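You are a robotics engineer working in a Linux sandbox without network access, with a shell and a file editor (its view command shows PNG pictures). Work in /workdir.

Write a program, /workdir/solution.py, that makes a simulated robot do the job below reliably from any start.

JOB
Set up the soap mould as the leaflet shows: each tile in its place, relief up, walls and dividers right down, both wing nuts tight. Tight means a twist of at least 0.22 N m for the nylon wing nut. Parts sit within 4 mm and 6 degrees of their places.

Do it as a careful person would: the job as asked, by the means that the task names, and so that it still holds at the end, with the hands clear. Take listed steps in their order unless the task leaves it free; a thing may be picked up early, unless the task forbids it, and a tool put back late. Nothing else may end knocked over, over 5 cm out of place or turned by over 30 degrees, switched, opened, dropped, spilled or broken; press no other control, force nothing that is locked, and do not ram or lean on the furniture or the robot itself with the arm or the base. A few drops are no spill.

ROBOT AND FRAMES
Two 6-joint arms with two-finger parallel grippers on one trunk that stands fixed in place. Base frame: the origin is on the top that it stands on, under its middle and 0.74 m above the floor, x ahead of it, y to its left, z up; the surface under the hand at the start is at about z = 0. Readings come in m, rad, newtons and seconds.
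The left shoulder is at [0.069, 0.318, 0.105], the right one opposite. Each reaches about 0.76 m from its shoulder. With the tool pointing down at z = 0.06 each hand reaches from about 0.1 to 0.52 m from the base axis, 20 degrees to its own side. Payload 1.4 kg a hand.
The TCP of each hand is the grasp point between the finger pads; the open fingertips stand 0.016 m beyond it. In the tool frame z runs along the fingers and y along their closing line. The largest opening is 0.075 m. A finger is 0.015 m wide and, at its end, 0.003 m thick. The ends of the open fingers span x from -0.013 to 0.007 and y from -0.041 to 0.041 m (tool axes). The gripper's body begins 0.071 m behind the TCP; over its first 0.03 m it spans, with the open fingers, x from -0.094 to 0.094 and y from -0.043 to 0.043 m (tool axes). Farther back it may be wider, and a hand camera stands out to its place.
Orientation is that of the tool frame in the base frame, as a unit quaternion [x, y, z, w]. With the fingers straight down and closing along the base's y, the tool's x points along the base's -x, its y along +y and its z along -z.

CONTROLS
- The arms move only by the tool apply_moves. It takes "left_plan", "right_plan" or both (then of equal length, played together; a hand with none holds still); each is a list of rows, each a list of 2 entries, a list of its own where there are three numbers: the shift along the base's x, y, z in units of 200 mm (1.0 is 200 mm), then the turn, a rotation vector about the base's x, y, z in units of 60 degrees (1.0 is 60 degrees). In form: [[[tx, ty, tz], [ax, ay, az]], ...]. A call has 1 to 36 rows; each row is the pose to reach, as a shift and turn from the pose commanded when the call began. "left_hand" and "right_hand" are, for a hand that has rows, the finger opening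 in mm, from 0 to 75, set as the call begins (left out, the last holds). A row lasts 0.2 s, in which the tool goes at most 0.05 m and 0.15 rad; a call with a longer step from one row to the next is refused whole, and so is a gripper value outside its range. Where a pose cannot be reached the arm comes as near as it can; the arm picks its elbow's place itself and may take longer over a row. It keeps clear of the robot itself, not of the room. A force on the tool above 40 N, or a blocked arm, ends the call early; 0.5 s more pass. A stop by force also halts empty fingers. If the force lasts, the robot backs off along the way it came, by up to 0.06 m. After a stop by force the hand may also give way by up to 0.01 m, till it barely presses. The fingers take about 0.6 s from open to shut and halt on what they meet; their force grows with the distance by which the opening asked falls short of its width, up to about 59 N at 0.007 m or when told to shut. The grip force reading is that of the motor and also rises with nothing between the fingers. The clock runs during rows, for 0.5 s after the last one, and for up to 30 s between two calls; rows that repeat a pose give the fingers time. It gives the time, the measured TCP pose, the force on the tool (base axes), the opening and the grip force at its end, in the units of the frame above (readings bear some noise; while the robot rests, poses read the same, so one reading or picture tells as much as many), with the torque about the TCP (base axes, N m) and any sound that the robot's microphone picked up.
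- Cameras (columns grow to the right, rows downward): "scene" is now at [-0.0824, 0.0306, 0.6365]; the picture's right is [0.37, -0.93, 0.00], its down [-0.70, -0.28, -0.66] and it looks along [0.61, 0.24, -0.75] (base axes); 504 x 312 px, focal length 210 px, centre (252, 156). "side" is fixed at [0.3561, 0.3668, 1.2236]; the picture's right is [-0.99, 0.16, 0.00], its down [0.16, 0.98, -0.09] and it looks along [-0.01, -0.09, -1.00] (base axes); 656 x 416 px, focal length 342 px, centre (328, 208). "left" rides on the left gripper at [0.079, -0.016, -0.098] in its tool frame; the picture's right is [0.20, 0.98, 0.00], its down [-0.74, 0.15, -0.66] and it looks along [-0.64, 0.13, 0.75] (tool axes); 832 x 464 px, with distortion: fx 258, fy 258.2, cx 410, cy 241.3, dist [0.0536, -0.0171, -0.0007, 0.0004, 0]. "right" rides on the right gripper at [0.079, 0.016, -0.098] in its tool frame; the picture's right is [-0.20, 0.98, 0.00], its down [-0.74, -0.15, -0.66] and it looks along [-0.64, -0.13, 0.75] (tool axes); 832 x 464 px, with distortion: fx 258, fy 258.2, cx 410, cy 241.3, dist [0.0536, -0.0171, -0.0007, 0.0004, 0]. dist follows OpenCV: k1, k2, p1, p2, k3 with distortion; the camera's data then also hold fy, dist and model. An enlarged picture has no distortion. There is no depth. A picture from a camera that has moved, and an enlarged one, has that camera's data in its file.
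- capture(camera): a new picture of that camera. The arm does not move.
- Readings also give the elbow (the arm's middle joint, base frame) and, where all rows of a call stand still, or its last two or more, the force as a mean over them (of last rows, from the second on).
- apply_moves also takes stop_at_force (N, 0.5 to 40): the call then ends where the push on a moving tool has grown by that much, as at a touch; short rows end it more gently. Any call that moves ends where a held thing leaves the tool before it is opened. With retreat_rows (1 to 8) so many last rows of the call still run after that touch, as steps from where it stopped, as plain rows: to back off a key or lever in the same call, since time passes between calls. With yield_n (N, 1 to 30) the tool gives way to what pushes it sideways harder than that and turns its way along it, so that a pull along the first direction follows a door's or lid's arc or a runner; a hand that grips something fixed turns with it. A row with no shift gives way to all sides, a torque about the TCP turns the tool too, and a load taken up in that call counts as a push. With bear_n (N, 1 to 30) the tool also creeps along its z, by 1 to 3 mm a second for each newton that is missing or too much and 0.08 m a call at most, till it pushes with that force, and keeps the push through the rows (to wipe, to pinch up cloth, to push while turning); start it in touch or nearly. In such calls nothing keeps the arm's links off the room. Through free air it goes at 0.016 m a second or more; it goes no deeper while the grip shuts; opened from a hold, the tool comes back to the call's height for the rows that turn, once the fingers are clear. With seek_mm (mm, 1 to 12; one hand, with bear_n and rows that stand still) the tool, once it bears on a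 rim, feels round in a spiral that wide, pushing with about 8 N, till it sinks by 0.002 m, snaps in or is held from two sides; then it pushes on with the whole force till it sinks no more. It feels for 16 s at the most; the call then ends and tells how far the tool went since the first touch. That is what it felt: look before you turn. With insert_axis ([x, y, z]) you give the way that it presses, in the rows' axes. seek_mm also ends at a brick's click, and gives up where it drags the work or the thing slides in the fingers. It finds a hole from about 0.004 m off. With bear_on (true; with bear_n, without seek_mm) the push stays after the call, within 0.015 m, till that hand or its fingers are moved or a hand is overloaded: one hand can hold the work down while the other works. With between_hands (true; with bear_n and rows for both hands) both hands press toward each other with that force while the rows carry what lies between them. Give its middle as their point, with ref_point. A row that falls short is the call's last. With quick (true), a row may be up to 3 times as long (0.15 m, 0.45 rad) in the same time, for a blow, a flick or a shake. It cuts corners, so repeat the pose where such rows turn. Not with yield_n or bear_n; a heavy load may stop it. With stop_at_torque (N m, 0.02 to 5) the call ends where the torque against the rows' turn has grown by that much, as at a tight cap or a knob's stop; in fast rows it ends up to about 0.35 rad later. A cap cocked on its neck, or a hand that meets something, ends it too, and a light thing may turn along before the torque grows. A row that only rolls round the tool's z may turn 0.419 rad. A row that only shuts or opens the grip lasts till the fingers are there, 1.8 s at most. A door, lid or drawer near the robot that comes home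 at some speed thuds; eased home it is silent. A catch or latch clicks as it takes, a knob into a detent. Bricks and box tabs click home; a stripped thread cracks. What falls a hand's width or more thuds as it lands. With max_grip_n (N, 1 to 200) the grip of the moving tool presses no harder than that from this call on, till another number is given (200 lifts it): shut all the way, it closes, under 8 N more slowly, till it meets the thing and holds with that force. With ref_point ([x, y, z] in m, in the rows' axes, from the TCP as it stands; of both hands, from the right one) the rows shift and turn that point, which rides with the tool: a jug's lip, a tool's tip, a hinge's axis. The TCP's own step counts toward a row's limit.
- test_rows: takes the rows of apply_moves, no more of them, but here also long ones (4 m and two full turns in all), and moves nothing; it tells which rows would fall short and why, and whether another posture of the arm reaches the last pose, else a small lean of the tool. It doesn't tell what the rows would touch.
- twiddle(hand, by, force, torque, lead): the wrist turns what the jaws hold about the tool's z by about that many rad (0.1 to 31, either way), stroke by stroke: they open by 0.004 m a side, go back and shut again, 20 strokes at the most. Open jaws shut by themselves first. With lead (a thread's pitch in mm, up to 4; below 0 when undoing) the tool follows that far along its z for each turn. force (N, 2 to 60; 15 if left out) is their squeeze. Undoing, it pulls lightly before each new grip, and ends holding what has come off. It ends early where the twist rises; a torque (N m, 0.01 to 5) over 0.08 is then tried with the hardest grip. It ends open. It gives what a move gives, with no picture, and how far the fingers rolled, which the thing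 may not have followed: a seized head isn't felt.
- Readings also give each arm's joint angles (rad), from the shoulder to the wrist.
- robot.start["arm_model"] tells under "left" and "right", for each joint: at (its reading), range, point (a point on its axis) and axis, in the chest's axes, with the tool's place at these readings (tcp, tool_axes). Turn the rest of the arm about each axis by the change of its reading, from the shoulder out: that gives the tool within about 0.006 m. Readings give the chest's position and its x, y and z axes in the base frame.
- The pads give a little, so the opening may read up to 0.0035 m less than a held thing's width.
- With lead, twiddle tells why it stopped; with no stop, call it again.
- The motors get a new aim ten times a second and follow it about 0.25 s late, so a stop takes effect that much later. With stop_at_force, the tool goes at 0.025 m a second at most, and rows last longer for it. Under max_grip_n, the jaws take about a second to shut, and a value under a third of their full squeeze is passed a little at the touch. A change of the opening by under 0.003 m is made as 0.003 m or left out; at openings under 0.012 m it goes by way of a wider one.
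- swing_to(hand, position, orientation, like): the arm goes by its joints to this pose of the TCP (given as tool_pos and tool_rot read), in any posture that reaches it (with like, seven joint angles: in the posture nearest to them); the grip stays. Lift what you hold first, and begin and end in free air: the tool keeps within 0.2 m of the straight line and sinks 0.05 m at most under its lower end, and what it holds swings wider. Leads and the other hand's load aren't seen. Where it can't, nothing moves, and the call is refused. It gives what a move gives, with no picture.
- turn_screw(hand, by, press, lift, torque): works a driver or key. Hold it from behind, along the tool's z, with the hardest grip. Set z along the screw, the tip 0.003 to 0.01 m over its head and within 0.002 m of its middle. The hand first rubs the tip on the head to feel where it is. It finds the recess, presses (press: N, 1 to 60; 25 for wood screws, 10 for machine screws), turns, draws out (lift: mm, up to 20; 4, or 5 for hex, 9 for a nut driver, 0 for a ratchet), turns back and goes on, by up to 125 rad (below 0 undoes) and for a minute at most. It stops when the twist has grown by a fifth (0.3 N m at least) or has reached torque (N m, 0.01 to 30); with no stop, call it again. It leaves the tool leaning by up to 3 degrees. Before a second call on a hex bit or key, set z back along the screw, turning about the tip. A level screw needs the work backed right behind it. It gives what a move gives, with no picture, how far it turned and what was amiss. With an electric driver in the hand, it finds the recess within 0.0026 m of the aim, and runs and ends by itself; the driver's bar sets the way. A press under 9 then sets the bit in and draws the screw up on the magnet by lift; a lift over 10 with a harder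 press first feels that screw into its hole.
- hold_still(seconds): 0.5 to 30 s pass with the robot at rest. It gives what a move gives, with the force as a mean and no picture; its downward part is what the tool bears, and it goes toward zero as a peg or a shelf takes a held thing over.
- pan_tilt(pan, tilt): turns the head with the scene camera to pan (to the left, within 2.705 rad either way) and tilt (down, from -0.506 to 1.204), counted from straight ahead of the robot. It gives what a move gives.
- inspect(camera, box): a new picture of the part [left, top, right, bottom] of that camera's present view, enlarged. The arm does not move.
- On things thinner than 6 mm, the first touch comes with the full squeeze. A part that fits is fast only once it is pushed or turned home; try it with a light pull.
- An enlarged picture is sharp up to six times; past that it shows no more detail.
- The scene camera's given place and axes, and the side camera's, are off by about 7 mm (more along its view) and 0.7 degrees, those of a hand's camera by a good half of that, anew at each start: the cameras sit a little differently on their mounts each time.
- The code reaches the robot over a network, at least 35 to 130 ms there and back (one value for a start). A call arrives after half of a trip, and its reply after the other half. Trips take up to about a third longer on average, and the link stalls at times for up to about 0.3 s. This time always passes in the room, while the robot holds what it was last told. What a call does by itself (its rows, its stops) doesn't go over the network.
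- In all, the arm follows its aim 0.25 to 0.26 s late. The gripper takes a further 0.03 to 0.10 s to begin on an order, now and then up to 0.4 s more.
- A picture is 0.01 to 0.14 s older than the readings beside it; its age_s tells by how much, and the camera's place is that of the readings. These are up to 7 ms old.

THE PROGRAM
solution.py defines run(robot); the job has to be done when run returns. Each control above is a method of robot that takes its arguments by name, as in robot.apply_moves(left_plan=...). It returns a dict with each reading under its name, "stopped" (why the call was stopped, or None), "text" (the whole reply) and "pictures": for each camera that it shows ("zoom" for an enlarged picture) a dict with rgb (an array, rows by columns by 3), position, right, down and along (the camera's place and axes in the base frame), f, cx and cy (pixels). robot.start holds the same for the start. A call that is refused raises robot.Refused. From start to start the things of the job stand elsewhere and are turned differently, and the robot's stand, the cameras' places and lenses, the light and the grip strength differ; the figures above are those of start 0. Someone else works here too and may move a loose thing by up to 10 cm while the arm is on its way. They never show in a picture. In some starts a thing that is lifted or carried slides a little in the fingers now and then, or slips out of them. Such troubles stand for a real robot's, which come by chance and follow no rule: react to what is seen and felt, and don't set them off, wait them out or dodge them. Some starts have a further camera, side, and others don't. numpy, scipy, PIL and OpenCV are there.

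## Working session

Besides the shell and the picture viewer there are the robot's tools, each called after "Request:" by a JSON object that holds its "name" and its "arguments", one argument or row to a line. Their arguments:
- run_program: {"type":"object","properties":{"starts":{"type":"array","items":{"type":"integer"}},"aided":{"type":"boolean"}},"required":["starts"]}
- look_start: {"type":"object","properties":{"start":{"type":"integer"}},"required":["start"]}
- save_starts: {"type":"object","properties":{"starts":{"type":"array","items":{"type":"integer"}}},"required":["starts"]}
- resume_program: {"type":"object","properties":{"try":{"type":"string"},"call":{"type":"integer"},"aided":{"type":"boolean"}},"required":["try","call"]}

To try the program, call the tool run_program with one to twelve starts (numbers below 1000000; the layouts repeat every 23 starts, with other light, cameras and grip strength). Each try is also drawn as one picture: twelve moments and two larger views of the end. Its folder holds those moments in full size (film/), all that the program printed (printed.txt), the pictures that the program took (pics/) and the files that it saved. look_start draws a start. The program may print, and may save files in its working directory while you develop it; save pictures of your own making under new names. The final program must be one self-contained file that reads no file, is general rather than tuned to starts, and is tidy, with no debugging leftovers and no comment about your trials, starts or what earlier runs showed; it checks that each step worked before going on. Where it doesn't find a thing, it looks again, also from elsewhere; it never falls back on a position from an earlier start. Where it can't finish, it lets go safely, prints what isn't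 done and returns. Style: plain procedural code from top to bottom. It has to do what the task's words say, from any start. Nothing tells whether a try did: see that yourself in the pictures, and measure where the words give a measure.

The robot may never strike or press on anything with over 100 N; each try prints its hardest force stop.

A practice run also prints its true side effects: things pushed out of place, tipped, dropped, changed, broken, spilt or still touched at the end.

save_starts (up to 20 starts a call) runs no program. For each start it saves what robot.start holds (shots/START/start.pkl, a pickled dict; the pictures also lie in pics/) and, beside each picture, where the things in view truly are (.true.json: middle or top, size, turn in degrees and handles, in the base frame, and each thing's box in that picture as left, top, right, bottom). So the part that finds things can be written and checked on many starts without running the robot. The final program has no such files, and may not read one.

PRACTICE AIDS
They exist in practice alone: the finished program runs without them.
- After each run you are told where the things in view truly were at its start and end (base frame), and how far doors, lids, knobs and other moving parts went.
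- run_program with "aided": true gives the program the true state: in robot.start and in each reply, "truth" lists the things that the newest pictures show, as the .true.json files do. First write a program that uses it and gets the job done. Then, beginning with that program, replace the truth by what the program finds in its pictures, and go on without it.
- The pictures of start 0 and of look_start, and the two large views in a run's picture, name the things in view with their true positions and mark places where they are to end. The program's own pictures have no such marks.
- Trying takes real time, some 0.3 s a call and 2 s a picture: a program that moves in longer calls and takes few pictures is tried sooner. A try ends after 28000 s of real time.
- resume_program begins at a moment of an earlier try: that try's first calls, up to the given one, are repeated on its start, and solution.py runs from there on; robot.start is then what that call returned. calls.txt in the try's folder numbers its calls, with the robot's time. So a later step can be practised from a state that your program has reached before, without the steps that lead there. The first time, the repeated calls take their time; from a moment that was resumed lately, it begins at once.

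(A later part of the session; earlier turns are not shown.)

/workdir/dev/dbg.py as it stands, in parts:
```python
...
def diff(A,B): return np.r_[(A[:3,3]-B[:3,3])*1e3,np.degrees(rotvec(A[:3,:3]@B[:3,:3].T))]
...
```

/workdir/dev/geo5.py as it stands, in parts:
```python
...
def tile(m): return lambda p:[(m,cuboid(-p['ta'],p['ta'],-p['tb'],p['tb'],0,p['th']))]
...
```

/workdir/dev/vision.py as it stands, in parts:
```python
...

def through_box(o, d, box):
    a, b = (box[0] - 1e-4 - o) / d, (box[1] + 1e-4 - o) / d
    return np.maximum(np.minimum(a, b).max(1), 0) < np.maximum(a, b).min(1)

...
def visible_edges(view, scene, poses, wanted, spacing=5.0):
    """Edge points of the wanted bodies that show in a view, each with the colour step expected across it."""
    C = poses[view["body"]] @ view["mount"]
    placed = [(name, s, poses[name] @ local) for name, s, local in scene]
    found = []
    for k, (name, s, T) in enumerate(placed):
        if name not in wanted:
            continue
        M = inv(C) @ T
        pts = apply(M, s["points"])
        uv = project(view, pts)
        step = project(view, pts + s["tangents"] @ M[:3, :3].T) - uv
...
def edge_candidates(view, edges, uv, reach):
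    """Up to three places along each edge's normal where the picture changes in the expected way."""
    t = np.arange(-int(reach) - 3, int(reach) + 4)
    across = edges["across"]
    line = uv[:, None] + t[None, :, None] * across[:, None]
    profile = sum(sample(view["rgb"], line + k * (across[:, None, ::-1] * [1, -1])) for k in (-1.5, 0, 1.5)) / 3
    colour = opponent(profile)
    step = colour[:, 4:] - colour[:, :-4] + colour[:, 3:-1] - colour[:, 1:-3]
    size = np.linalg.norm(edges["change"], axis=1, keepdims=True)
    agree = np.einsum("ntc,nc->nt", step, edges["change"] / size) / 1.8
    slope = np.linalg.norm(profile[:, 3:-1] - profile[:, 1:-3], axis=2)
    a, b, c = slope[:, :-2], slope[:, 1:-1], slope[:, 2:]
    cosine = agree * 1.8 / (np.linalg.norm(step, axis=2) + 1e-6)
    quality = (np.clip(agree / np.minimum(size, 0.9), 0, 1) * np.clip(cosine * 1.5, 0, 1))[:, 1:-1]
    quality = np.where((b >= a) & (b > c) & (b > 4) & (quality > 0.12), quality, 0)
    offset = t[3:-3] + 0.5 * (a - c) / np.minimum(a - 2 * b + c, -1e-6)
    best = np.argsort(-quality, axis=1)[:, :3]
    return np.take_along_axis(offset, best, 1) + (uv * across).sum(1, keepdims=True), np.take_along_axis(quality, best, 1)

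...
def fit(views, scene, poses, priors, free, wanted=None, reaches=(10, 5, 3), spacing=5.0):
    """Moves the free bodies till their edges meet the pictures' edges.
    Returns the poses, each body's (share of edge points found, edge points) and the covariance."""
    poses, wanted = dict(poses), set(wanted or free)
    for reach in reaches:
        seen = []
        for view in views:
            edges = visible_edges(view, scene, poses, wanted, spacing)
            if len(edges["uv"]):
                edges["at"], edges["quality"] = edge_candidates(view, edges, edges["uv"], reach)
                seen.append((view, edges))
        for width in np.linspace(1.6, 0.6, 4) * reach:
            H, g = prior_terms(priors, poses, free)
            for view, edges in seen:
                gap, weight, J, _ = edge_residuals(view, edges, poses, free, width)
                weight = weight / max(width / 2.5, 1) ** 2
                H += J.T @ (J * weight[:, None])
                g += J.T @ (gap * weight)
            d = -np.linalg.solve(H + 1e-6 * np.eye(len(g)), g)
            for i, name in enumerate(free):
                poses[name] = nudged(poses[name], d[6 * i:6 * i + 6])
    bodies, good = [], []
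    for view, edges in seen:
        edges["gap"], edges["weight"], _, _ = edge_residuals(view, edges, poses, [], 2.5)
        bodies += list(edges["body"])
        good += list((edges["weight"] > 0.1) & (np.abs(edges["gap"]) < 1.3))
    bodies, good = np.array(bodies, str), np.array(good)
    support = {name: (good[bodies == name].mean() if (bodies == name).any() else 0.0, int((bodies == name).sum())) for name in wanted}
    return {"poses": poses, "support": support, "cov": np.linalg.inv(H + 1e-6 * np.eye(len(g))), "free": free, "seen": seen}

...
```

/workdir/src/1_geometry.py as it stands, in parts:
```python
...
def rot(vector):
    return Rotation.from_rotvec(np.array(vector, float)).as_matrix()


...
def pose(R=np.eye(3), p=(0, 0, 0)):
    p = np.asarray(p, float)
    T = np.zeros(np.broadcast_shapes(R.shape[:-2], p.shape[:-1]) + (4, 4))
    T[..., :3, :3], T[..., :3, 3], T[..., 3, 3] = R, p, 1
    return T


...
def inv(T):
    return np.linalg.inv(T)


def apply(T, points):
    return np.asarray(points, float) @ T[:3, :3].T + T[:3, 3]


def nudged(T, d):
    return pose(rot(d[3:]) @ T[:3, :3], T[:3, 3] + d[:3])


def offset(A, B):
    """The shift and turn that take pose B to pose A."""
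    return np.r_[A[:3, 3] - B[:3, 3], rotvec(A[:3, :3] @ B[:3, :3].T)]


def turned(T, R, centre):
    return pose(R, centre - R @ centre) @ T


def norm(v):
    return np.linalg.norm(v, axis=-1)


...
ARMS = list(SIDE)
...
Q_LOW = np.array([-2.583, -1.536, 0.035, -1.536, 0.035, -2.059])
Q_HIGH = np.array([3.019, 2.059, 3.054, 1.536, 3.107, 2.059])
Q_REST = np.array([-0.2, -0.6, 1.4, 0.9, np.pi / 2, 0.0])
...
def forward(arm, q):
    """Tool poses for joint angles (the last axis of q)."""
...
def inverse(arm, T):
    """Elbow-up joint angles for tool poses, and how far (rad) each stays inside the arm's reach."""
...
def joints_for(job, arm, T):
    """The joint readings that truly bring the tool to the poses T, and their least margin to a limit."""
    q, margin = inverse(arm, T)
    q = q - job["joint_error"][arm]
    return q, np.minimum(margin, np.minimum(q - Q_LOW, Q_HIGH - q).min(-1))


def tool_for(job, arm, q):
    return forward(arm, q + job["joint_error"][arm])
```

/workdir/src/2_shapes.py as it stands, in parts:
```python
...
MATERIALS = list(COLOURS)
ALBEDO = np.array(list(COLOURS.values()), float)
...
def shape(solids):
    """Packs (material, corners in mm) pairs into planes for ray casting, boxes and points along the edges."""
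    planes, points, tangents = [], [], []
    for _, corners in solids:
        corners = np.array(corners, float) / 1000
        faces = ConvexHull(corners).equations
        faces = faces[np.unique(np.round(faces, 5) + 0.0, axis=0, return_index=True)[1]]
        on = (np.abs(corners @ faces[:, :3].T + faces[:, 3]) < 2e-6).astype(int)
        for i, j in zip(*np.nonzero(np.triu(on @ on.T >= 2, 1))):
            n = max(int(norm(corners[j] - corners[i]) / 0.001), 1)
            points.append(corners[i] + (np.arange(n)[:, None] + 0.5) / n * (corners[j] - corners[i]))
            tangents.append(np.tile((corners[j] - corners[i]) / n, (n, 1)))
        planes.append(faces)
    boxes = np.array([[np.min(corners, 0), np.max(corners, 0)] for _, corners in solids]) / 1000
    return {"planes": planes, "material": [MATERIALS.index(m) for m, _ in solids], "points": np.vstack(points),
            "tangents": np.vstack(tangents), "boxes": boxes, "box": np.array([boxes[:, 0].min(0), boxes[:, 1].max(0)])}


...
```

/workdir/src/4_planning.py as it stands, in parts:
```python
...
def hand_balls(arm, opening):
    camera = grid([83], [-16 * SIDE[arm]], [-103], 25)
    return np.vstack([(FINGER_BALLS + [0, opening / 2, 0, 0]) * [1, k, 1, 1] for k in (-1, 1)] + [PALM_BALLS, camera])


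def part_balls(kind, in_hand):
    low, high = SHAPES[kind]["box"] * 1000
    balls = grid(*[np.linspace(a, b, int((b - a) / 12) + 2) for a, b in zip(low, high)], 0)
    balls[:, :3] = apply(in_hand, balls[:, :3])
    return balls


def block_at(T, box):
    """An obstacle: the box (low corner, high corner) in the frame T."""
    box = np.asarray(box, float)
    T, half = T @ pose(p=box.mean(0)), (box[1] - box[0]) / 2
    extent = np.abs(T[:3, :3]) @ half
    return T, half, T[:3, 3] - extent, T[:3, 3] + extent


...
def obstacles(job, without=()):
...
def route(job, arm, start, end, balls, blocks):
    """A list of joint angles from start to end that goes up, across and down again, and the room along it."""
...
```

Request:
{"name": "run_program", "arguments": {
  "starts": [1]
}}

```text
start 1: the program ran to its end; ended at 345 s after 272 calls; force stops 0; side effects: none; picture: runs/009_start1/film.png
truly, at the start (base frame, m): mould base middle [0.266, -0.021, 0.047], turned 166.0 degrees; flower tile middle [0.415, -0.18, 0.007], turned 0.0 degrees; sun tile middle [0.522, -0.286, 0.007], turned 20.0 degrees; leaf tile middle [0.416, -0.323, 0.007], turned 109.0 degrees; leaf tile middle [0.497, -0.169, 0.007], turned 0.0 degrees; sun tile middle [0.259, -0.216, 0.007], turned -121.0 degrees; flower tile middle [0.62, -0.212, 0.007], turned 4.0 degrees; long divider middle [0.281, 0.316, 0.03], turned 4.0 degrees; side wall middle [0.344, 0.208, 0.025], turned -177.0 degrees; end block middle [0.24, -0.327, 0.025], turned -163.0 degrees; short divider middle [0.208, 0.359, 0.03], turned 4.0 degrees; clamp cleat middle [0.215, 0.453, 0.012], turned -114.0 degrees; side wall middle [0.344, 0.261, 0.025], turned -1.0 degrees; end block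 middle [0.314, -0.414, 0.025], turned -10.0 degrees; short divider middle [0.348, 0.369, 0.03], turned 4.0 degrees; clamp cleat middle [0.469, 0.544, 0.012], turned -34.0 degrees
truly, at the end (base frame, m): mould base middle [0.266, -0.021, 0.047], turned 166.0 degrees; flower tile middle [0.415, -0.18, 0.007], turned 0.0 degrees; sun tile middle [0.522, -0.286, 0.007], turned 20.0 degrees; leaf tile middle [0.416, -0.323, 0.007], turned 109.0 degrees; leaf tile middle [0.497, -0.169, 0.007], turned 0.0 degrees; sun tile middle [0.259, -0.216, 0.007], turned -121.0 degrees; flower tile middle [0.62, -0.212, 0.007], turned 4.0 degrees; long divider middle [0.281, 0.316, 0.03], turned 4.0 degrees; side wall middle [0.344, 0.208, 0.025], turned -177.0 degrees; end block middle [0.24, -0.327, 0.025], turned -163.0 degrees; short divider middle [0.208, 0.359, 0.03], turned 4.0 degrees; clamp cleat middle [0.215, 0.453, 0.012], turned -114.0 degrees; side wall middle [0.344, 0.261, 0.025], turned -1.0 degrees; end block middle [0.314, -0.414, 0.025], turned -10.0 degrees; short divider middle [0.348, 0.369, 0.03], turned 4.0 degrees; clamp cleat middle [0.469, 0.544, 0.012], turned -34.0 degrees
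6  0.  -3.2 -1.4 -2.4 -0.5]
0 slow lat [1.3 0.2 0.8 0.3 0.8 0.5 0.2 1.2] z [-0.4  0.   0.9] yaw [-2.8 -2.8  5.5] drift [ 0.8  0.5 -3.8  0.5 -1.9 -0. ]
0 slow lat [1.2 0.8 1.3 1.4 0.4 1.2 0.9 0.1] z [-0.4 -0.2 -0.9] yaw [1.1 3.  3.5] drift [-0.4 -0.3 -4.7 -0.5  1.9 -0.5]
0 deadband lat [2.  0.7 0.4 0.7 0.6 0.6 0.3 0.4] z [-2.6 -2.  -2.3] yaw [-0.8 -0.8 -0.8] drift [ 1.   0.6 -0.6  1.5 -5.8  1.9]
0 deadband lat [0.6 0.3 0.6 0.9 0.8 1.  0.3 0.7] z [0.1 0.7 0.8] yaw [-0.8 -0.8 -0.8] drift [-1.1 -0.5 -3.3 -0.5  1.9 -0. ]
0 deadband lat [1.5 0.9 1.3 0.5 1.2 0.9 0.9 1.1] z [1.  1.  0.1] yaw [ 1.1 -0.8 -0.8] drift [-1.4 -0.7 -4.9 -1.5  5.8  0. ]
1 naive lat [1.3 0.6 0.8 0.6 0.6 0.7 0.8 1.3] z [0.6 0.5 4.4] yaw [-0.7 -2.6 -2.6] drift [ 0.4 -0.2  0.1  0.1 -2.  -0. ]
1 naive lat [1.2 0.9 0.9 1.  0.8 0.8 0.9 0.8] z [-0.8 -0.8 -0.8] yaw [-2.2 -2.2 -0.3] drift [-2.6 -0.2 -4.7 -2.5 10.1 -0.4]
1 naive lat [1.  1.  0.9 1.5 2.1 2.1 1.3 0.1] z [-3.3 -3.2 -2.9] yaw [-0.7  1.   3.3] drift [ 0.7  1.1  0.1  0.5 -3.9 -2. ]
1 vertical lat [1.6 1.9 0.4 0.2 1.1 0.2 0.5 0.4] z [ 1.2  1.8 -0.2] yaw [1.7 1.7 1.7] drift [ 0.7 -0.1 -3.2  0.1 -2.  -0. ]
1 vertical lat [1.4 0.8 0.9 1.3 0.6 0.9 0.5 0.2] z [-1.5  0.1  0.4] yaw [-0.3 -0.4 -0.3] drift [-0.9 -0.7 -5.4 -0.2  4.3 -0.1]
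1 vertical lat [2.8 1.5 2.  1.8 1.6 1.8 0.8 0.8] z [-1.9  0.9 -2.5] yaw [-1.  -3.  -4.6] drift [ 0.5  1.  -2.9  1.8 -3.9  2.3]
1 all lat [0.8 0.8 0.5 1.9 0.7 0.9 1.2 0.3] z [ 0.5 -1.1  2.7] yaw [ 1.3 -2.6  1.6] drift [ 0.1 -1.  -3.4 -1.6 -0.1 -2.3]
1 all lat [0.5 2.  1.2 0.9 0.8 1.2 0.5 0.3] z [-2.   1.1  2.4] yaw [-2.3  0.9 -1.9] drift [-0.3 -0.5 -3.2 -1.7  1.9 -2.3]
1 all lat [0.2 2.7 1.2 0.3 1.1 0.9 0.7 1.8] z [ 0.6  1.1 -3.6] yaw [-0.3  5.6 -0.7] drift [ 1.1  0.1 -1.6  2.2 -3.8  0.3]
1 slow lat [1.4 1.5 0.4 1.1 1.2 0.9 1.8 0.6] z [0.6 3.7 0.3] yaw [ 0.   3.6 -0.4] drift [-0.2 -0.4 -4.7  0.   0.   0. ]
1 slow lat [1.3 1.2 2.1 1.5 0.8 0.9 0.6 0.5] z [ 0.9 -0.5  2.8] yaw [ 1.3 -0.3  1.7] drift [ 1.3 -0.1 -2.   0.6 -3.9 -2. ]
1 slow lat [1.6 3.1 1.3 1.7 0.6 1.2 0.9 0.6] z [ 6.5  0.9 -1.1] yaw [-4.3  3.7 -0.7] drift [ 0.8 -0.1 -1.4  0.1 -2.3  0.1]
1 deadband lat [2.  1.3 0.5 2.  0.8 1.  1.  0.7] z [ 0.9  0.3 -2.1] yaw [-0.3  1.3  0.4] drift [ 0.  -0.3 -0.9 -2.1  2.2 -0.4]
1 deadband lat [2.  1.  1.5 1.2 0.9 0.6 0.5 0.3] z [0.4 0.8 0.7] yaw [1.6 1.7 1.6] drift [ 0.9  0.8 -2.5  2.9 -4.1 -3.5]
1 deadband lat [0.2 0.7 0.6 0.8 0.6 0.5 0.5 0.2] z [-4.  -3.9 -3.4] yaw [-0.6 -0.6  1.3] drift [ 1.1  0.4 -1.   0.3 -5.9 -0. ]
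```

```bash
cd /workdir; head -32 runs/009_start1/printed.txt | cut -c1-220
```

```text
time: 1.5
left_tool_pos: [0.3956, 0.2954, 0.1129]
left_tool_rot: [-0.001, 1.0, -0.004, -0.011]
left_force: [0.7, 0.1, 0.4]
left_wrist_torque: [-0.01, 0.02, -0.01]
left_opening: 0.0751
left_finger_force: 0.1
left_joint angles: [0.009, 0.442, 0.0, 1.337, 1.384, 1.564, 0.01]
left_elbow: [0.193, 0.299, 0.3439]
right_tool_pos: [0.3803, -0.1976, 0.0968]
right_tool_rot: [-0.246, 0.969, 0.004, -0.005]
right_force: [0.6, 0.3, 0.2]
right_wrist_torque: [0.02, 0.01, -0.03]
right_opening: 0.0751
right_finger_force: 0.0
right_joint angles: [0.326, 0.428, 0.0, 1.417, 1.306, 1.562, -0.169]
right_elbow: [0.1832, -0.2581, 0.345]
chest position: [0.0, -0.0003, 0.1051]
chest axes: [[1.0, 0.0, 0.0], [0.0, 1.0, 0.0], [0.0, 0.0, 1.0]]
head pan, tilt: [0.037, 0.937]
0 naive lat [0.7 0.9 0.4 0.3 0.2 0.1 1.8 1.3] z [-1.1  0.6  0.3] yaw [1.1 1.1 3. ] drift [ 2.2 -0.7 -2.4  2.  -7.7 -3.9]
0 naive lat [1.9 0.7 1.1 1.  0.9 0.8 1.4 1.6] z [0.1 1.4 1.6] yaw [-0.8  3.   3.5] drift [ 1.1  0.  -0.3  1.  -3.9  0. ]
0 naive lat [2.3 0.5 0.5 0.6 0.7 0.7 0.8 0.3] z [-0.8 -0.7  0.5] yaw [ 3.   3.  -5.2] drift [ 1.3  1.2 -0.8  2.  -7.8  0.5]
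0 vertical lat [1.9 0.3 0.7 0.5 1.1 1.4 0.9 0.6] z [ 2.6  1.  -0.6] yaw [-0.8  1.1  1.1] drift [-0.1  0.1 -3.3  0.   0.   0. ]
0 vertical lat [2.2 0.8 0.6 0.5 0.4 0.8 0.9 1.1] z [-0.5  1.1  2.4] yaw [ 3.  -4.7 -4.7] drift [-0.1 -0.4 -4.8  0.5 -1.9 -0. ]
0 vertical lat [1.  0.3 0.6 0.4 0.8 0.4 0.3 0.5] z [-1.1 -1.3 -0.2] yaw [ 1.1 -0.8 -0.8] drift [ 0.3  0.1 -3.1  0.5 -1.9  0. ]
0 all lat [1.1 0.9 0.5 1.8 1.  0.7 0.5 1. ] z [ 0.8 -0.4 -1.3] yaw [-0.8 -2.8 -0.8] drift [-0.4  0.  -3.5  0.   0.   0. ]
0 all lat [2.  2.4 1.1 1.1 1.9 1.2 0.5 0.5] z [0.3 1.9 0.7] yaw [-2.8  3.5  1.1] drift [ 0.5 -0.9 -1.9  1.9  0.5 -1.9]
0 all lat [1.6 0.5 0.3 2.2 0.4 2.  1.1 2. ] z [-1.5 -0.1 -2.2] yaw [-4.7  1.1  5.5] drift [ 0.3  0.2 -2.6  0.5 -1.9  1.9]
0 slow lat [2.2 2.3 1.4 1.  1.  1.  1.  0.5] z [-1.6 -0.1 -1. ] yaw [ 5.5  1.1 -4.7] drift [ 0.6  0.  -3.2 -1.4 -2.4 -0.5]
0 slow lat [1.3 0.2 0.8 0.3 0.8 0.5 0.2 1.2] z [-0.4  0.   0.9] yaw [-2.8 -2.8  5.5] drift [ 0.8  0.5 -3.8  0.5 -1.9 -0. ]
0 slow lat [1.2 0.8 1.3 1.4 0.4 1.2 0.9 0.1] z [-0.4 -0.2 -0.9] yaw [1.1 3.  3.5] drift [-0.4 -0.3 -4.7 -0.5  1.9 -0.5]
```

```bash
cd /workdir; df -h . | tail -1; python - <<'E'
s=open('dev/vision.py').read()
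a=s.index('def through_box')
body=s[a:]
open('/tmp/v.py','w').write(body)
E
cat > src/3_vision.py <<'E'

# ---------------------------------------------------------------- fitting shapes to pictures

OPPONENT = np.array([[0.33, 0.33, 0.33], [2.5, -2.5, 0.0], [0.0, 2.0, -2.0]], np.float32)


def opponent(rgb):
    """Brightness, red against green and green against blue, on a log scale."""
    return np.log(rgb + 10).astype(np.float32) @ OPPONENT.T


def camera_pose(picture):
    R = np.array([picture["right"], picture["down"], picture["along"]]).T
    return pose(Rotation.from_matrix(R).as_matrix(), picture["position"])


def make_view(picture, body, mount):
    """A picture whose camera sits at mount on the named body."""
    return {"rgb": cv2.GaussianBlur(picture["rgb"].astype(np.float32), (0, 0), 0.6), "f": picture["f"],
            "centre": np.array([picture["cx"], picture["cy"]]) - 0.5, "size": np.array(picture["rgb"].shape[1::-1]),
            "body": body, "mount": mount, "reported": camera_pose(picture)}


def project(view, points):
    return view["centre"] + view["f"] * points[..., :2] / np.maximum(points[..., 2:], 1e-3)


def rays_of(view, camera, uv):
    return np.c_[(uv - view["centre"]) / view["f"], np.ones(len(uv))] @ camera[:3, :3].T


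def sample(image, uv):
    flat = uv.reshape(-1, 2).astype(np.float32)
    padded = np.vstack([flat, np.zeros((1024 - len(flat) % 1024, 2), np.float32)]).reshape(-1, 1024, 2)
    out = cv2.remap(image, padded, None, cv2.INTER_LINEAR, borderMode=cv2.BORDER_REPLICATE)
    return out.reshape(-1, *image.shape[2:])[:len(flat)].reshape(uv.shape[:-1] + image.shape[2:])


def cast(origin, rays, placed):
    """The first hit of each ray: its depth, material and surface normal. placed holds (name, shape, pose)."""
    depth = np.where(rays[:, 2] < -1e-6, -origin[2] / np.minimum(rays[:, 2], -1e-6), 9.0)
    material = np.where(depth < 2, MATERIALS.index("table"), MATERIALS.index("room"))
    normal = np.tile([0.0, 0.0, 1.0], (len(rays), 1))
    depth = depth * 1.1 + 0.01
    for _, solid, T in placed:
        o, d = (origin - T[:3, 3]) @ T[:3, :3], rays @ T[:3, :3] + 1e-12
        a, b = (solid["box"][0] - 1e-4 - o) / d, (solid["box"][1] + 1e-4 - o) / d
        near = np.nonzero(np.maximum(np.minimum(a, b).max(1), 0) < np.maximum(a, b).min(1))[0]
        for faces, m in zip(solid["planes"], solid["material"] if len(near) else []):
            slope = faces[:, :3] @ d[near].T + 1e-15
            t = -(faces[:, :3] @ o + faces[:, 3])[:, None] / slope
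            t_in = np.where(slope < 0, t, -9)
            enter = t_in.max(0)
            hit = (enter < np.where(slope > 0, t, 9).min(0)) & (enter > 0) & (enter < depth[near])
            k = near[hit]
            depth[k], material[k], normal[k] = enter[hit], m, faces[t_in[:, hit].argmax(0), :3] @ T[:3, :3].T
    return depth, material, normal


def visible_edges(view, scene, poses, wanted, spacing):
    """Edge points of the wanted bodies that show in a view, each with the colour step expected across it.

    scene holds (name of a body, shape, the shape's pose on that body)."""
    camera = poses[view["body"]] @ view["mount"]
    placed = [(name, solid, poses[name] @ local) for name, solid, local in scene]
    found = [np.zeros((0, 9))]
    for k, (name, solid, T) in enumerate(placed):
        if name in wanted and set(solid["material"]) != {MATERIALS.index("unknown")}:
            M = inv(camera) @ T
            points = apply(M, solid["points"])
            uv = project(view, points)
            step = project(view, points + solid["tangents"] @ M[:3, :3].T) - uv
            length = norm(step) + 1e-9
            keep = np.nonzero((points[:, 2] > 0.02) & (uv > 4).all(1) & (uv < view["size"] - 5).all(1))[0]
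            keep = keep[np.diff(np.floor(np.cumsum(length[keep]) / spacing), prepend=0) > 0]
            found.append(np.c_[np.full(len(keep), k), apply(scene[k][2], solid["points"][keep]), uv[keep],
                               step[keep, ::-1] * [1, -1] / length[keep, None], points[keep, 2]])
    found = np.vstack(found)
    found = found[cast(camera[:3, 3], rays_of(view, camera, found[:, 4:6]), placed)[0] > found[:, 8] - 0.0008]
    uv, across, n = found[:, 4:6], found[:, 6:8], len(found)
    depth, material, normal = cast(camera[:3, 3], rays_of(view, camera, np.vstack([uv - across, uv + across])), placed)
    up = normal[:, 2]
    colour = opponent(ALBEDO[material] * (0.52 + 0.48 * up * np.abs(up).clip(0.5) * np.where(up > 0, 1, 0.4))[:, None])
    change, known = colour[n:] - colour[:n], material != MATERIALS.index("unknown")
    keep = (norm(change) > 0.2) & known[:n] & known[n:] & (np.minimum(depth[:n], depth[n:]) > found[:, 8] - 0.012)
    found = found[keep]
    return {"body": np.array([scene[int(k)][0] for k in found[:, 0]], str), "point": found[:, 1:4],
            "uv": found[:, 4:6], "across": found[:, 6:8], "change": change[keep]}


def edge_candidates(view, edges, reach):
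    """Up to three places along each edge's normal where the picture changes in the expected way, and how well."""
    t = np.arange(-int(reach) - 3, int(reach) + 4)
    across = edges["across"]
    line = edges["uv"][:, None] + t[None, :, None] * across[:, None]
    profile = sum(sample(view["rgb"], line + k * (across[:, None, ::-1] * [1, -1])) for k in (-1.5, 0, 1.5)) / 3
    colour = opponent(profile)
    step = colour[:, 4:] - colour[:, :-4] + colour[:, 3:-1] - colour[:, 1:-3]
    size = norm(edges["change"])[:, None]
    agree = np.einsum("ntc,nc->nt", step, edges["change"] / size)
    quality = np.clip(agree / 1.8 / np.minimum(size, 0.9), 0, 1) * np.clip(1.5 * agree / (norm(step) + 1e-6), 0, 1)
    slope = norm(profile[:, 3:-1] - profile[:, 1:-3])
    a, b, c = slope[:, :-2], slope[:, 1:-1], slope[:, 2:]
    quality = np.where((b >= a) & (b > c) & (b > 4) & (quality[:, 1:-1] > 0.12), quality[:, 1:-1], 0)
    at = t[3:-3] + 0.5 * (a - c) / np.minimum(a - 2 * b + c, -1e-6) + (edges["uv"] * across).sum(1, keepdims=True)
    best = np.argsort(-quality, axis=1)[:, :3]
    return np.take_along_axis(at, best, 1), np.take_along_axis(quality, best, 1)


def edge_points(edges, poses):
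    world = np.zeros_like(edges["point"])
    for name in set(edges["body"]):
        k = edges["body"] == name
        world[k] = apply(poses[name], edges["point"][k])
    return world


def edge_residuals(view, edges, poses, free, width):
    """Each edge point's gap (pixels) to its best candidate, its weight, and how the free bodies change the gap."""
    camera = poses[view["body"]] @ view["mount"]
    world, across = edge_points(edges, poses), edges["across"]
    points = apply(inv(camera), world)
    gaps = (project(view, points) * across).sum(1, keepdims=True) - edges["at"]
    merit = edges["quality"] * np.clip(1 - (gaps / width) ** 2, 0, 1) ** 2
    best = merit.argmax(1)[:, None]
    push = view["f"] / points[:, 2:] * np.c_[across, -(across * points[:, :2]).sum(1) / points[:, 2]] @ camera[:3, :3].T
    J = np.zeros((len(gaps), 6 * len(free)))
    for i, name in enumerate(free):
        sign = (edges["body"] == name) - float(view["body"] == name)
        k = np.nonzero(sign)[0]
        J[k, 6 * i:6 * i + 6] = sign[k, None] * np.c_[push[k], np.cross(world[k] - poses[name][:3, 3], push[k])]
    return np.take_along_axis(gaps, best, 1)[:, 0], np.take_along_axis(merit, best, 1)[:, 0], J


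def prior(body, parent, nominal, mm, degrees, axes=np.eye(3)):
    """Says that a body lies at nominal in its parent's frame, give or take so much along and about the given axes."""
    sigma = np.r_[np.broadcast_to(mm, 3) / 1000, np.radians(np.broadcast_to(degrees, 3))]
    return {"body": body, "parent": parent, "nominal": nominal, "sigma": sigma, "axes": axes}


def prior_terms(priors, poses, free):
    H, g = 1e-6 * np.eye(6 * len(free)), np.zeros(6 * len(free))
    for p in priors:
        T, P = poses[p["body"]], poses[p["parent"]] if p["parent"] else np.eye(4)
        A = np.kron(np.eye(2), (P[:3, :3] @ p["axes"]).T) / p["sigma"][:, None]
        J = np.zeros((6, 6 * len(free)))
        J[:, 6 * free.index(p["body"]):][:, :6] = A
        if p["parent"] in free:
            lever = np.eye(6)
            lever[:3, 3:] = np.cross(T[:3, 3] - P[:3, 3], np.eye(3))
            J[:, 6 * free.index(p["parent"]):][:, :6] = -A @ lever
        H += J.T @ J
        g += J.T @ A @ offset(T, P @ p["nominal"])
    return H, g


def fit(views, scene, poses, priors, wanted, reaches=(8, 4, 3), spacing=5.0):
    """Moves the bodies that have a prior till the wanted edges meet the pictures' edges.

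    Gives the poses, each wanted body's share of edge points found and their number, and each moved body's covariance."""
    poses, free = dict(poses), [p["body"] for p in priors]
    for reach in reaches:
        seen = [(view, visible_edges(view, scene, poses, wanted, spacing)) for view in views]
        seen = [(view, edges) for view, edges in seen if len(edges["uv"])]
        for view, edges in seen:
            edges["at"], edges["quality"] = edge_candidates(view, edges, reach)
        for width in np.linspace(1.6, 0.6, 4) * reach:
            H, g = prior_terms(priors, poses, free)
            for view, edges in seen:
                gap, weight, J = edge_residuals(view, edges, poses, free, width)
                weight = weight / max(width / 2.5, 1) ** 2
                H += J.T @ (J * weight[:, None])
                g += J.T @ (gap * weight)
            for name, d in zip(free, -np.linalg.solve(H, g).reshape(-1, 6)):
                poses[name] = nudged(poses[name], d)
    found, count = dict.fromkeys(wanted, 0), dict.fromkeys(wanted, 0)
    for view, edges in seen:
        gap, weight, _ = edge_residuals(view, edges, poses, [], 2.5)
        for name, good in zip(edges["body"], (weight > 0.1) & (np.abs(gap) < 1.3)):
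            found[name], count[name] = found[name] + good, count[name] + 1
    covariance = np.linalg.inv(H)
    return {"poses": poses, "share": {name: found[name] / (count[name] + 3) for name in wanted}, "count": count,
            "covariance": {name: covariance[6 * i:6 * i + 6, 6 * i:6 * i + 6] for i, name in enumerate(free)}}


def gradient_maps(view, blur):
    if ("maps", blur) not in view:
        scale = max(blur / 1.5, 1)
        colour = opponent(cv2.resize(view["rgb"], None, fx=1 / scale, fy=1 / scale, interpolation=cv2.INTER_AREA))
        g = np.stack([cv2.Sobel(colour, cv2.CV_32F, 1, 0), cv2.Sobel(colour, cv2.CV_32F, 0, 1)]) / 4
        g /= np.sqrt((g ** 2).sum((0, 3), keepdims=True) + 0.25 ** 2)
        view["maps", blur] = [cv2.GaussianBlur(half, (0, 0), min(blur / scale, 1.2)) for half in g], scale
    return view["maps", blur]


def search(views, scene, poses, moved, wanted, mm, degrees, frame=None):
    """A coarse search: moves some bodies together, by about so much in the given frame, to where the edges fit best."""
    rng = np.random.default_rng(0)
    frame = pose(p=poses[moved[0]][:3, 3]) if frame is None else frame
    axes, centre = frame[:3, :3], frame[:3, 3]
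    spread = np.r_[np.broadcast_to(mm, 3) / 1000, np.radians(np.broadcast_to(degrees, 3))]
    seen = []
    for view in views:
        edges = visible_edges(view, scene, poses, wanted, 6.0)
        k = np.nonzero(np.isin(edges["body"], moved) != (view["body"] in moved))[0]
        k = rng.permutation(k)[:260 // len(views)]
        if len(k):
            way = edges["change"][k] / norm(edges["change"][k])[:, None]
            seen.append((view, edge_points(edges, poses)[k] - centre, edges["across"][k], way))
    if not seen:
        return dict(poses)

    def places(d, view, points):
        R, moves = rot(d[:, 3:] @ axes.T), d[:, None, :3] @ axes.T
        camera = poses[view["body"]] @ view["mount"]
        points = (points - moves) @ R if view["body"] in moved else points @ R.transpose(0, 2, 1) + moves
        return project(view, (points + centre - camera[:3, 3]) @ camera[:3, :3])

    d = np.vstack([np.zeros(6), rng.normal(size=(1200, 6)) * spread])
    stray = max(np.median(norm(places(d[:50], view, points) - places(d[:1], view, points))) for view, points, _, _ in seen)
    for blur in [b for b in (12, 8, 5, 3) if b < stray / 2.2] + [2, 1.5]:
        score = -0.004 * ((d / (spread + 1e-9)) ** 2).sum(1) * sum(len(points) for _, points, _, _ in seen)
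        for view, points, across, way in seen:
            (gx, gy), scale = gradient_maps(view, blur)
            uv = places(d, view, points)
            at = (uv + 0.5) / scale - 0.5
            answer = ((sample(gx, at) * across[:, :1] + sample(gy, at) * across[:, 1:]) * way).sum(2)
            score += (np.maximum(answer, -0.05) * ((uv > 0) & (uv < view["size"])).all(2)).sum(1)
        best = d[np.argsort(-score)[:20]]
        step = spread * min(0.45, blur / stray) * rng.uniform(0.3, 1.3, (600, 1))
        d = np.vstack([best, np.repeat(best, 30, 0) + rng.normal(size=(600, 6)) * step])
    M = pose(p=axes @ best[0, :3]) @ turned(np.eye(4), rot(axes @ best[0, 3:]), centre)
    return {name: M @ T if name in moved else T for name, T in poses.items()}

E
cat > src/5_motion.py <<'E'

# ---------------------------------------------------------------- moving

class Setback(Exception):
    """A step did not work; the message says what was seen or felt."""


def note(job, reply):
    job["now"].update(reply)
    return reply


def read_pose(job, arm):
    return pose(Rotation.from_quat(job["now"][arm + "_tool_rot"]).as_matrix(), job["now"][arm + "_tool_pos"])


def joints(job, arm):
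    return inverse(arm, read_pose(job, arm))[0]


def tool(job, arm):
    return tool_for(job, arm, joints(job, arm))


def opening(job, arm):
    return job["now"][arm + "_opening"]


def aim(job, arm):
    """Where the tool was last told to go."""
    return tool_for(job, arm, job["command"][arm])


def play(job, arm, path, jaws=None, **options):
    """Sends the arm through a list of joint angles, a row each. Gives the reason if it was stopped."""
    path = [job["command"][arm]] + [np.clip(q, Q_LOW + 0.005, Q_HIGH - 0.005) for q in path]
    rows = [path[0]]
    for a, b in zip(path, path[1:]):
        d = offset(forward(arm, b), forward(arm, a))
        rows += list(np.linspace(a, b, int(max(norm(d[:3]) / 0.044, norm(d[3:]) / 0.135)) + 2)[1:])
    if jaws is not None:
        options[arm + "_hand"] = float(np.clip(jaws * 1000, 0, 75))
    for first in range(0, len(rows) - 1, 36):
        poses = forward(arm, rows[first:first + 37])
        plan = [(offset(T, poses[0]) / np.repeat([0.2, np.pi / 3], 3)).reshape(2, 3).tolist() for T in poses[1:]]
        stopped = note(job, job["robot"].apply_moves(**{arm + "_plan": plan}, **options))["stopped"]
        job["command"][arm] = joints(job, arm) if stopped else rows[first + len(plan)]
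        if stopped or "bear_n" in options:
            job["adrift"].add(arm)
        if stopped:
            return stopped
    return None


def line(start, end, step):
    d = offset(end, start)
    n = int(max(norm(d[:3]), 0.2 * norm(d[3:])) / step - 1e-6) + 1
    return [nudged(start, d * k / n) for k in range(1, n + 1)]


def glide(job, arm, targets, step=0.015, **options):
    """Moves the tool along straight lines through the targets."""
    corners = [aim(job, arm)] + list(targets)
    poses = [T for a, b in zip(corners, corners[1:]) for T in line(a, b, step)]
    return play(job, arm, joints_for(job, arm, np.array(poses))[0], **options)


def set_jaws(job, arm, width, force=200):
    play(job, arm, [job["command"][arm]], jaws=width, max_grip_n=force)


def settle(job, arm, target, within=0.0012, tries=4):
    """Corrects the aim till the tool, which friction holds back, reads close to the target."""
    for _ in range(tries):
        error = offset(target, tool(job, arm))
        if norm(error[:3]) < within and norm(error[3:]) < 0.02:
            break
        trim = offset(aim(job, arm), target) + error
        trim[:3] *= min(1, 0.012 / norm(trim[:3]))
        glide(job, arm, [nudged(target, trim)])
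    return offset(target, tool(job, arm))


def carried_balls(job, arm):
    balls, held = hand_balls(arm, opening(job, arm)), job["held"]
    return np.vstack([balls, part_balls(job["kind"][held["name"]], held["in_hand"])]) if held and held["arm"] == arm else balls


def travel(job, arm, q, jaws=None):
    """Takes the arm to the joint angles q, over and around what is on the bench."""
    other = ARMS[1 - ARMS.index(arm)]
    if other in job["out"] and np.abs(q - Q_REST).max() > 0.01:
        rest(job, other)
    job["out"].add(arm)
    job["joint_error"][arm] = job["calibration"][arm]
    blocks = obstacles(job, [job["held"]["name"]] if job["held"] else [])
    path, room = route(job, arm, job["command"][arm], q, carried_balls(job, arm), blocks)
    tools = tool_for(job, arm, path)
    turn = np.abs(np.diff(path, axis=0)).max(1)
    gone = np.maximum(norm(np.diff(tools[:, :3, 3], axis=0)), 0.3 * turn) / np.clip(room[1:], 0.012, 0.036)
    time = np.r_[0, np.cumsum(gone + 1e-6)]
    rows = np.array([np.interp(np.linspace(0, time[-1], int(time[-1]) + 2)[1:], time, angles) for angles in path.T]).T
    stopped = play(job, arm, list(rows) + [q], jaws=jaws)
    if stopped:
        raise Setback(f"the {arm} arm was stopped on its way: {stopped}")
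    if arm in job["adrift"] and room[-1] > 0.008:
        T = forward(arm, q)
        try:
            note(job, job["robot"].swing_to(hand=arm, position=T[:3, 3].tolist(), orientation=Rotation.from_matrix(T[:3, :3]).as_quat().tolist(),
                                            like=np.insert(q, 2, 0).tolist()))
            job["adrift"].discard(arm)
        except job["robot"].Refused:
            pass


def travel_to(job, arm, T, jaws=None):
    job["joint_error"][arm] = job["calibration"][arm]
    travel(job, arm, np.clip(joints_for(job, arm, T)[0], Q_LOW + 0.01, Q_HIGH - 0.01), jaws)


def rest(job, arm):
    if arm in job["out"]:
        travel(job, arm, Q_REST)
        job["out"].discard(arm)

E
cat > dev/exp7.py <<'E'
import pickle
def run(robot):
    job={"robot":robot,"now":dict(robot.start),"poses":{},"kind":{},"held":None,"adrift":set(ARMS),"out":set(ARMS),
         "clutter":[block_at(pose(),[[0.1,-1,0],[1,1,0.085]]),block_at(pose(),[[0.55,-0.3,0],[1,0.5,0.35]])],
         "calibration":{a:np.zeros(6) for a in ARMS},"joint_error":{a:np.zeros(6) for a in ARMS}}
    job["command"]={a:joints(job,a) for a in ARMS}
    L={'start':robot.start,'fingers':[],'wide':[]}
    for a in ARMS: rest(job,a)
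    for a in ARMS:
        for o in (0.075,0.02):
            set_jaws(job,a,o)
            L['fingers'].append((a,opening(job,a),read_pose(job,a),robot.inspect(camera=a,box=[166,80,666,360])['pictures']['zoom']))
    for pan,tilt in((-0.4,0.85),(0.55,0.85)):
        note(job,robot.pan_tilt(pan=pan,tilt=tilt))
        L['wide'].append([robot.inspect(camera='scene',box=[x,y,x+252,y+156])['pictures']['zoom'] for y in (0,156) for x in (0,252)])
    pickle.dump(L,open('log.pkl','wb'))
E
cat src/1_geometry.py src/2_shapes.py src/3_vision.py src/4_planning.py src/5_motion.py dev/exp7.py > solution.py; python -c "import solution"
```

```text
/dev/vda        252G  1.7G   80G   3% /
```

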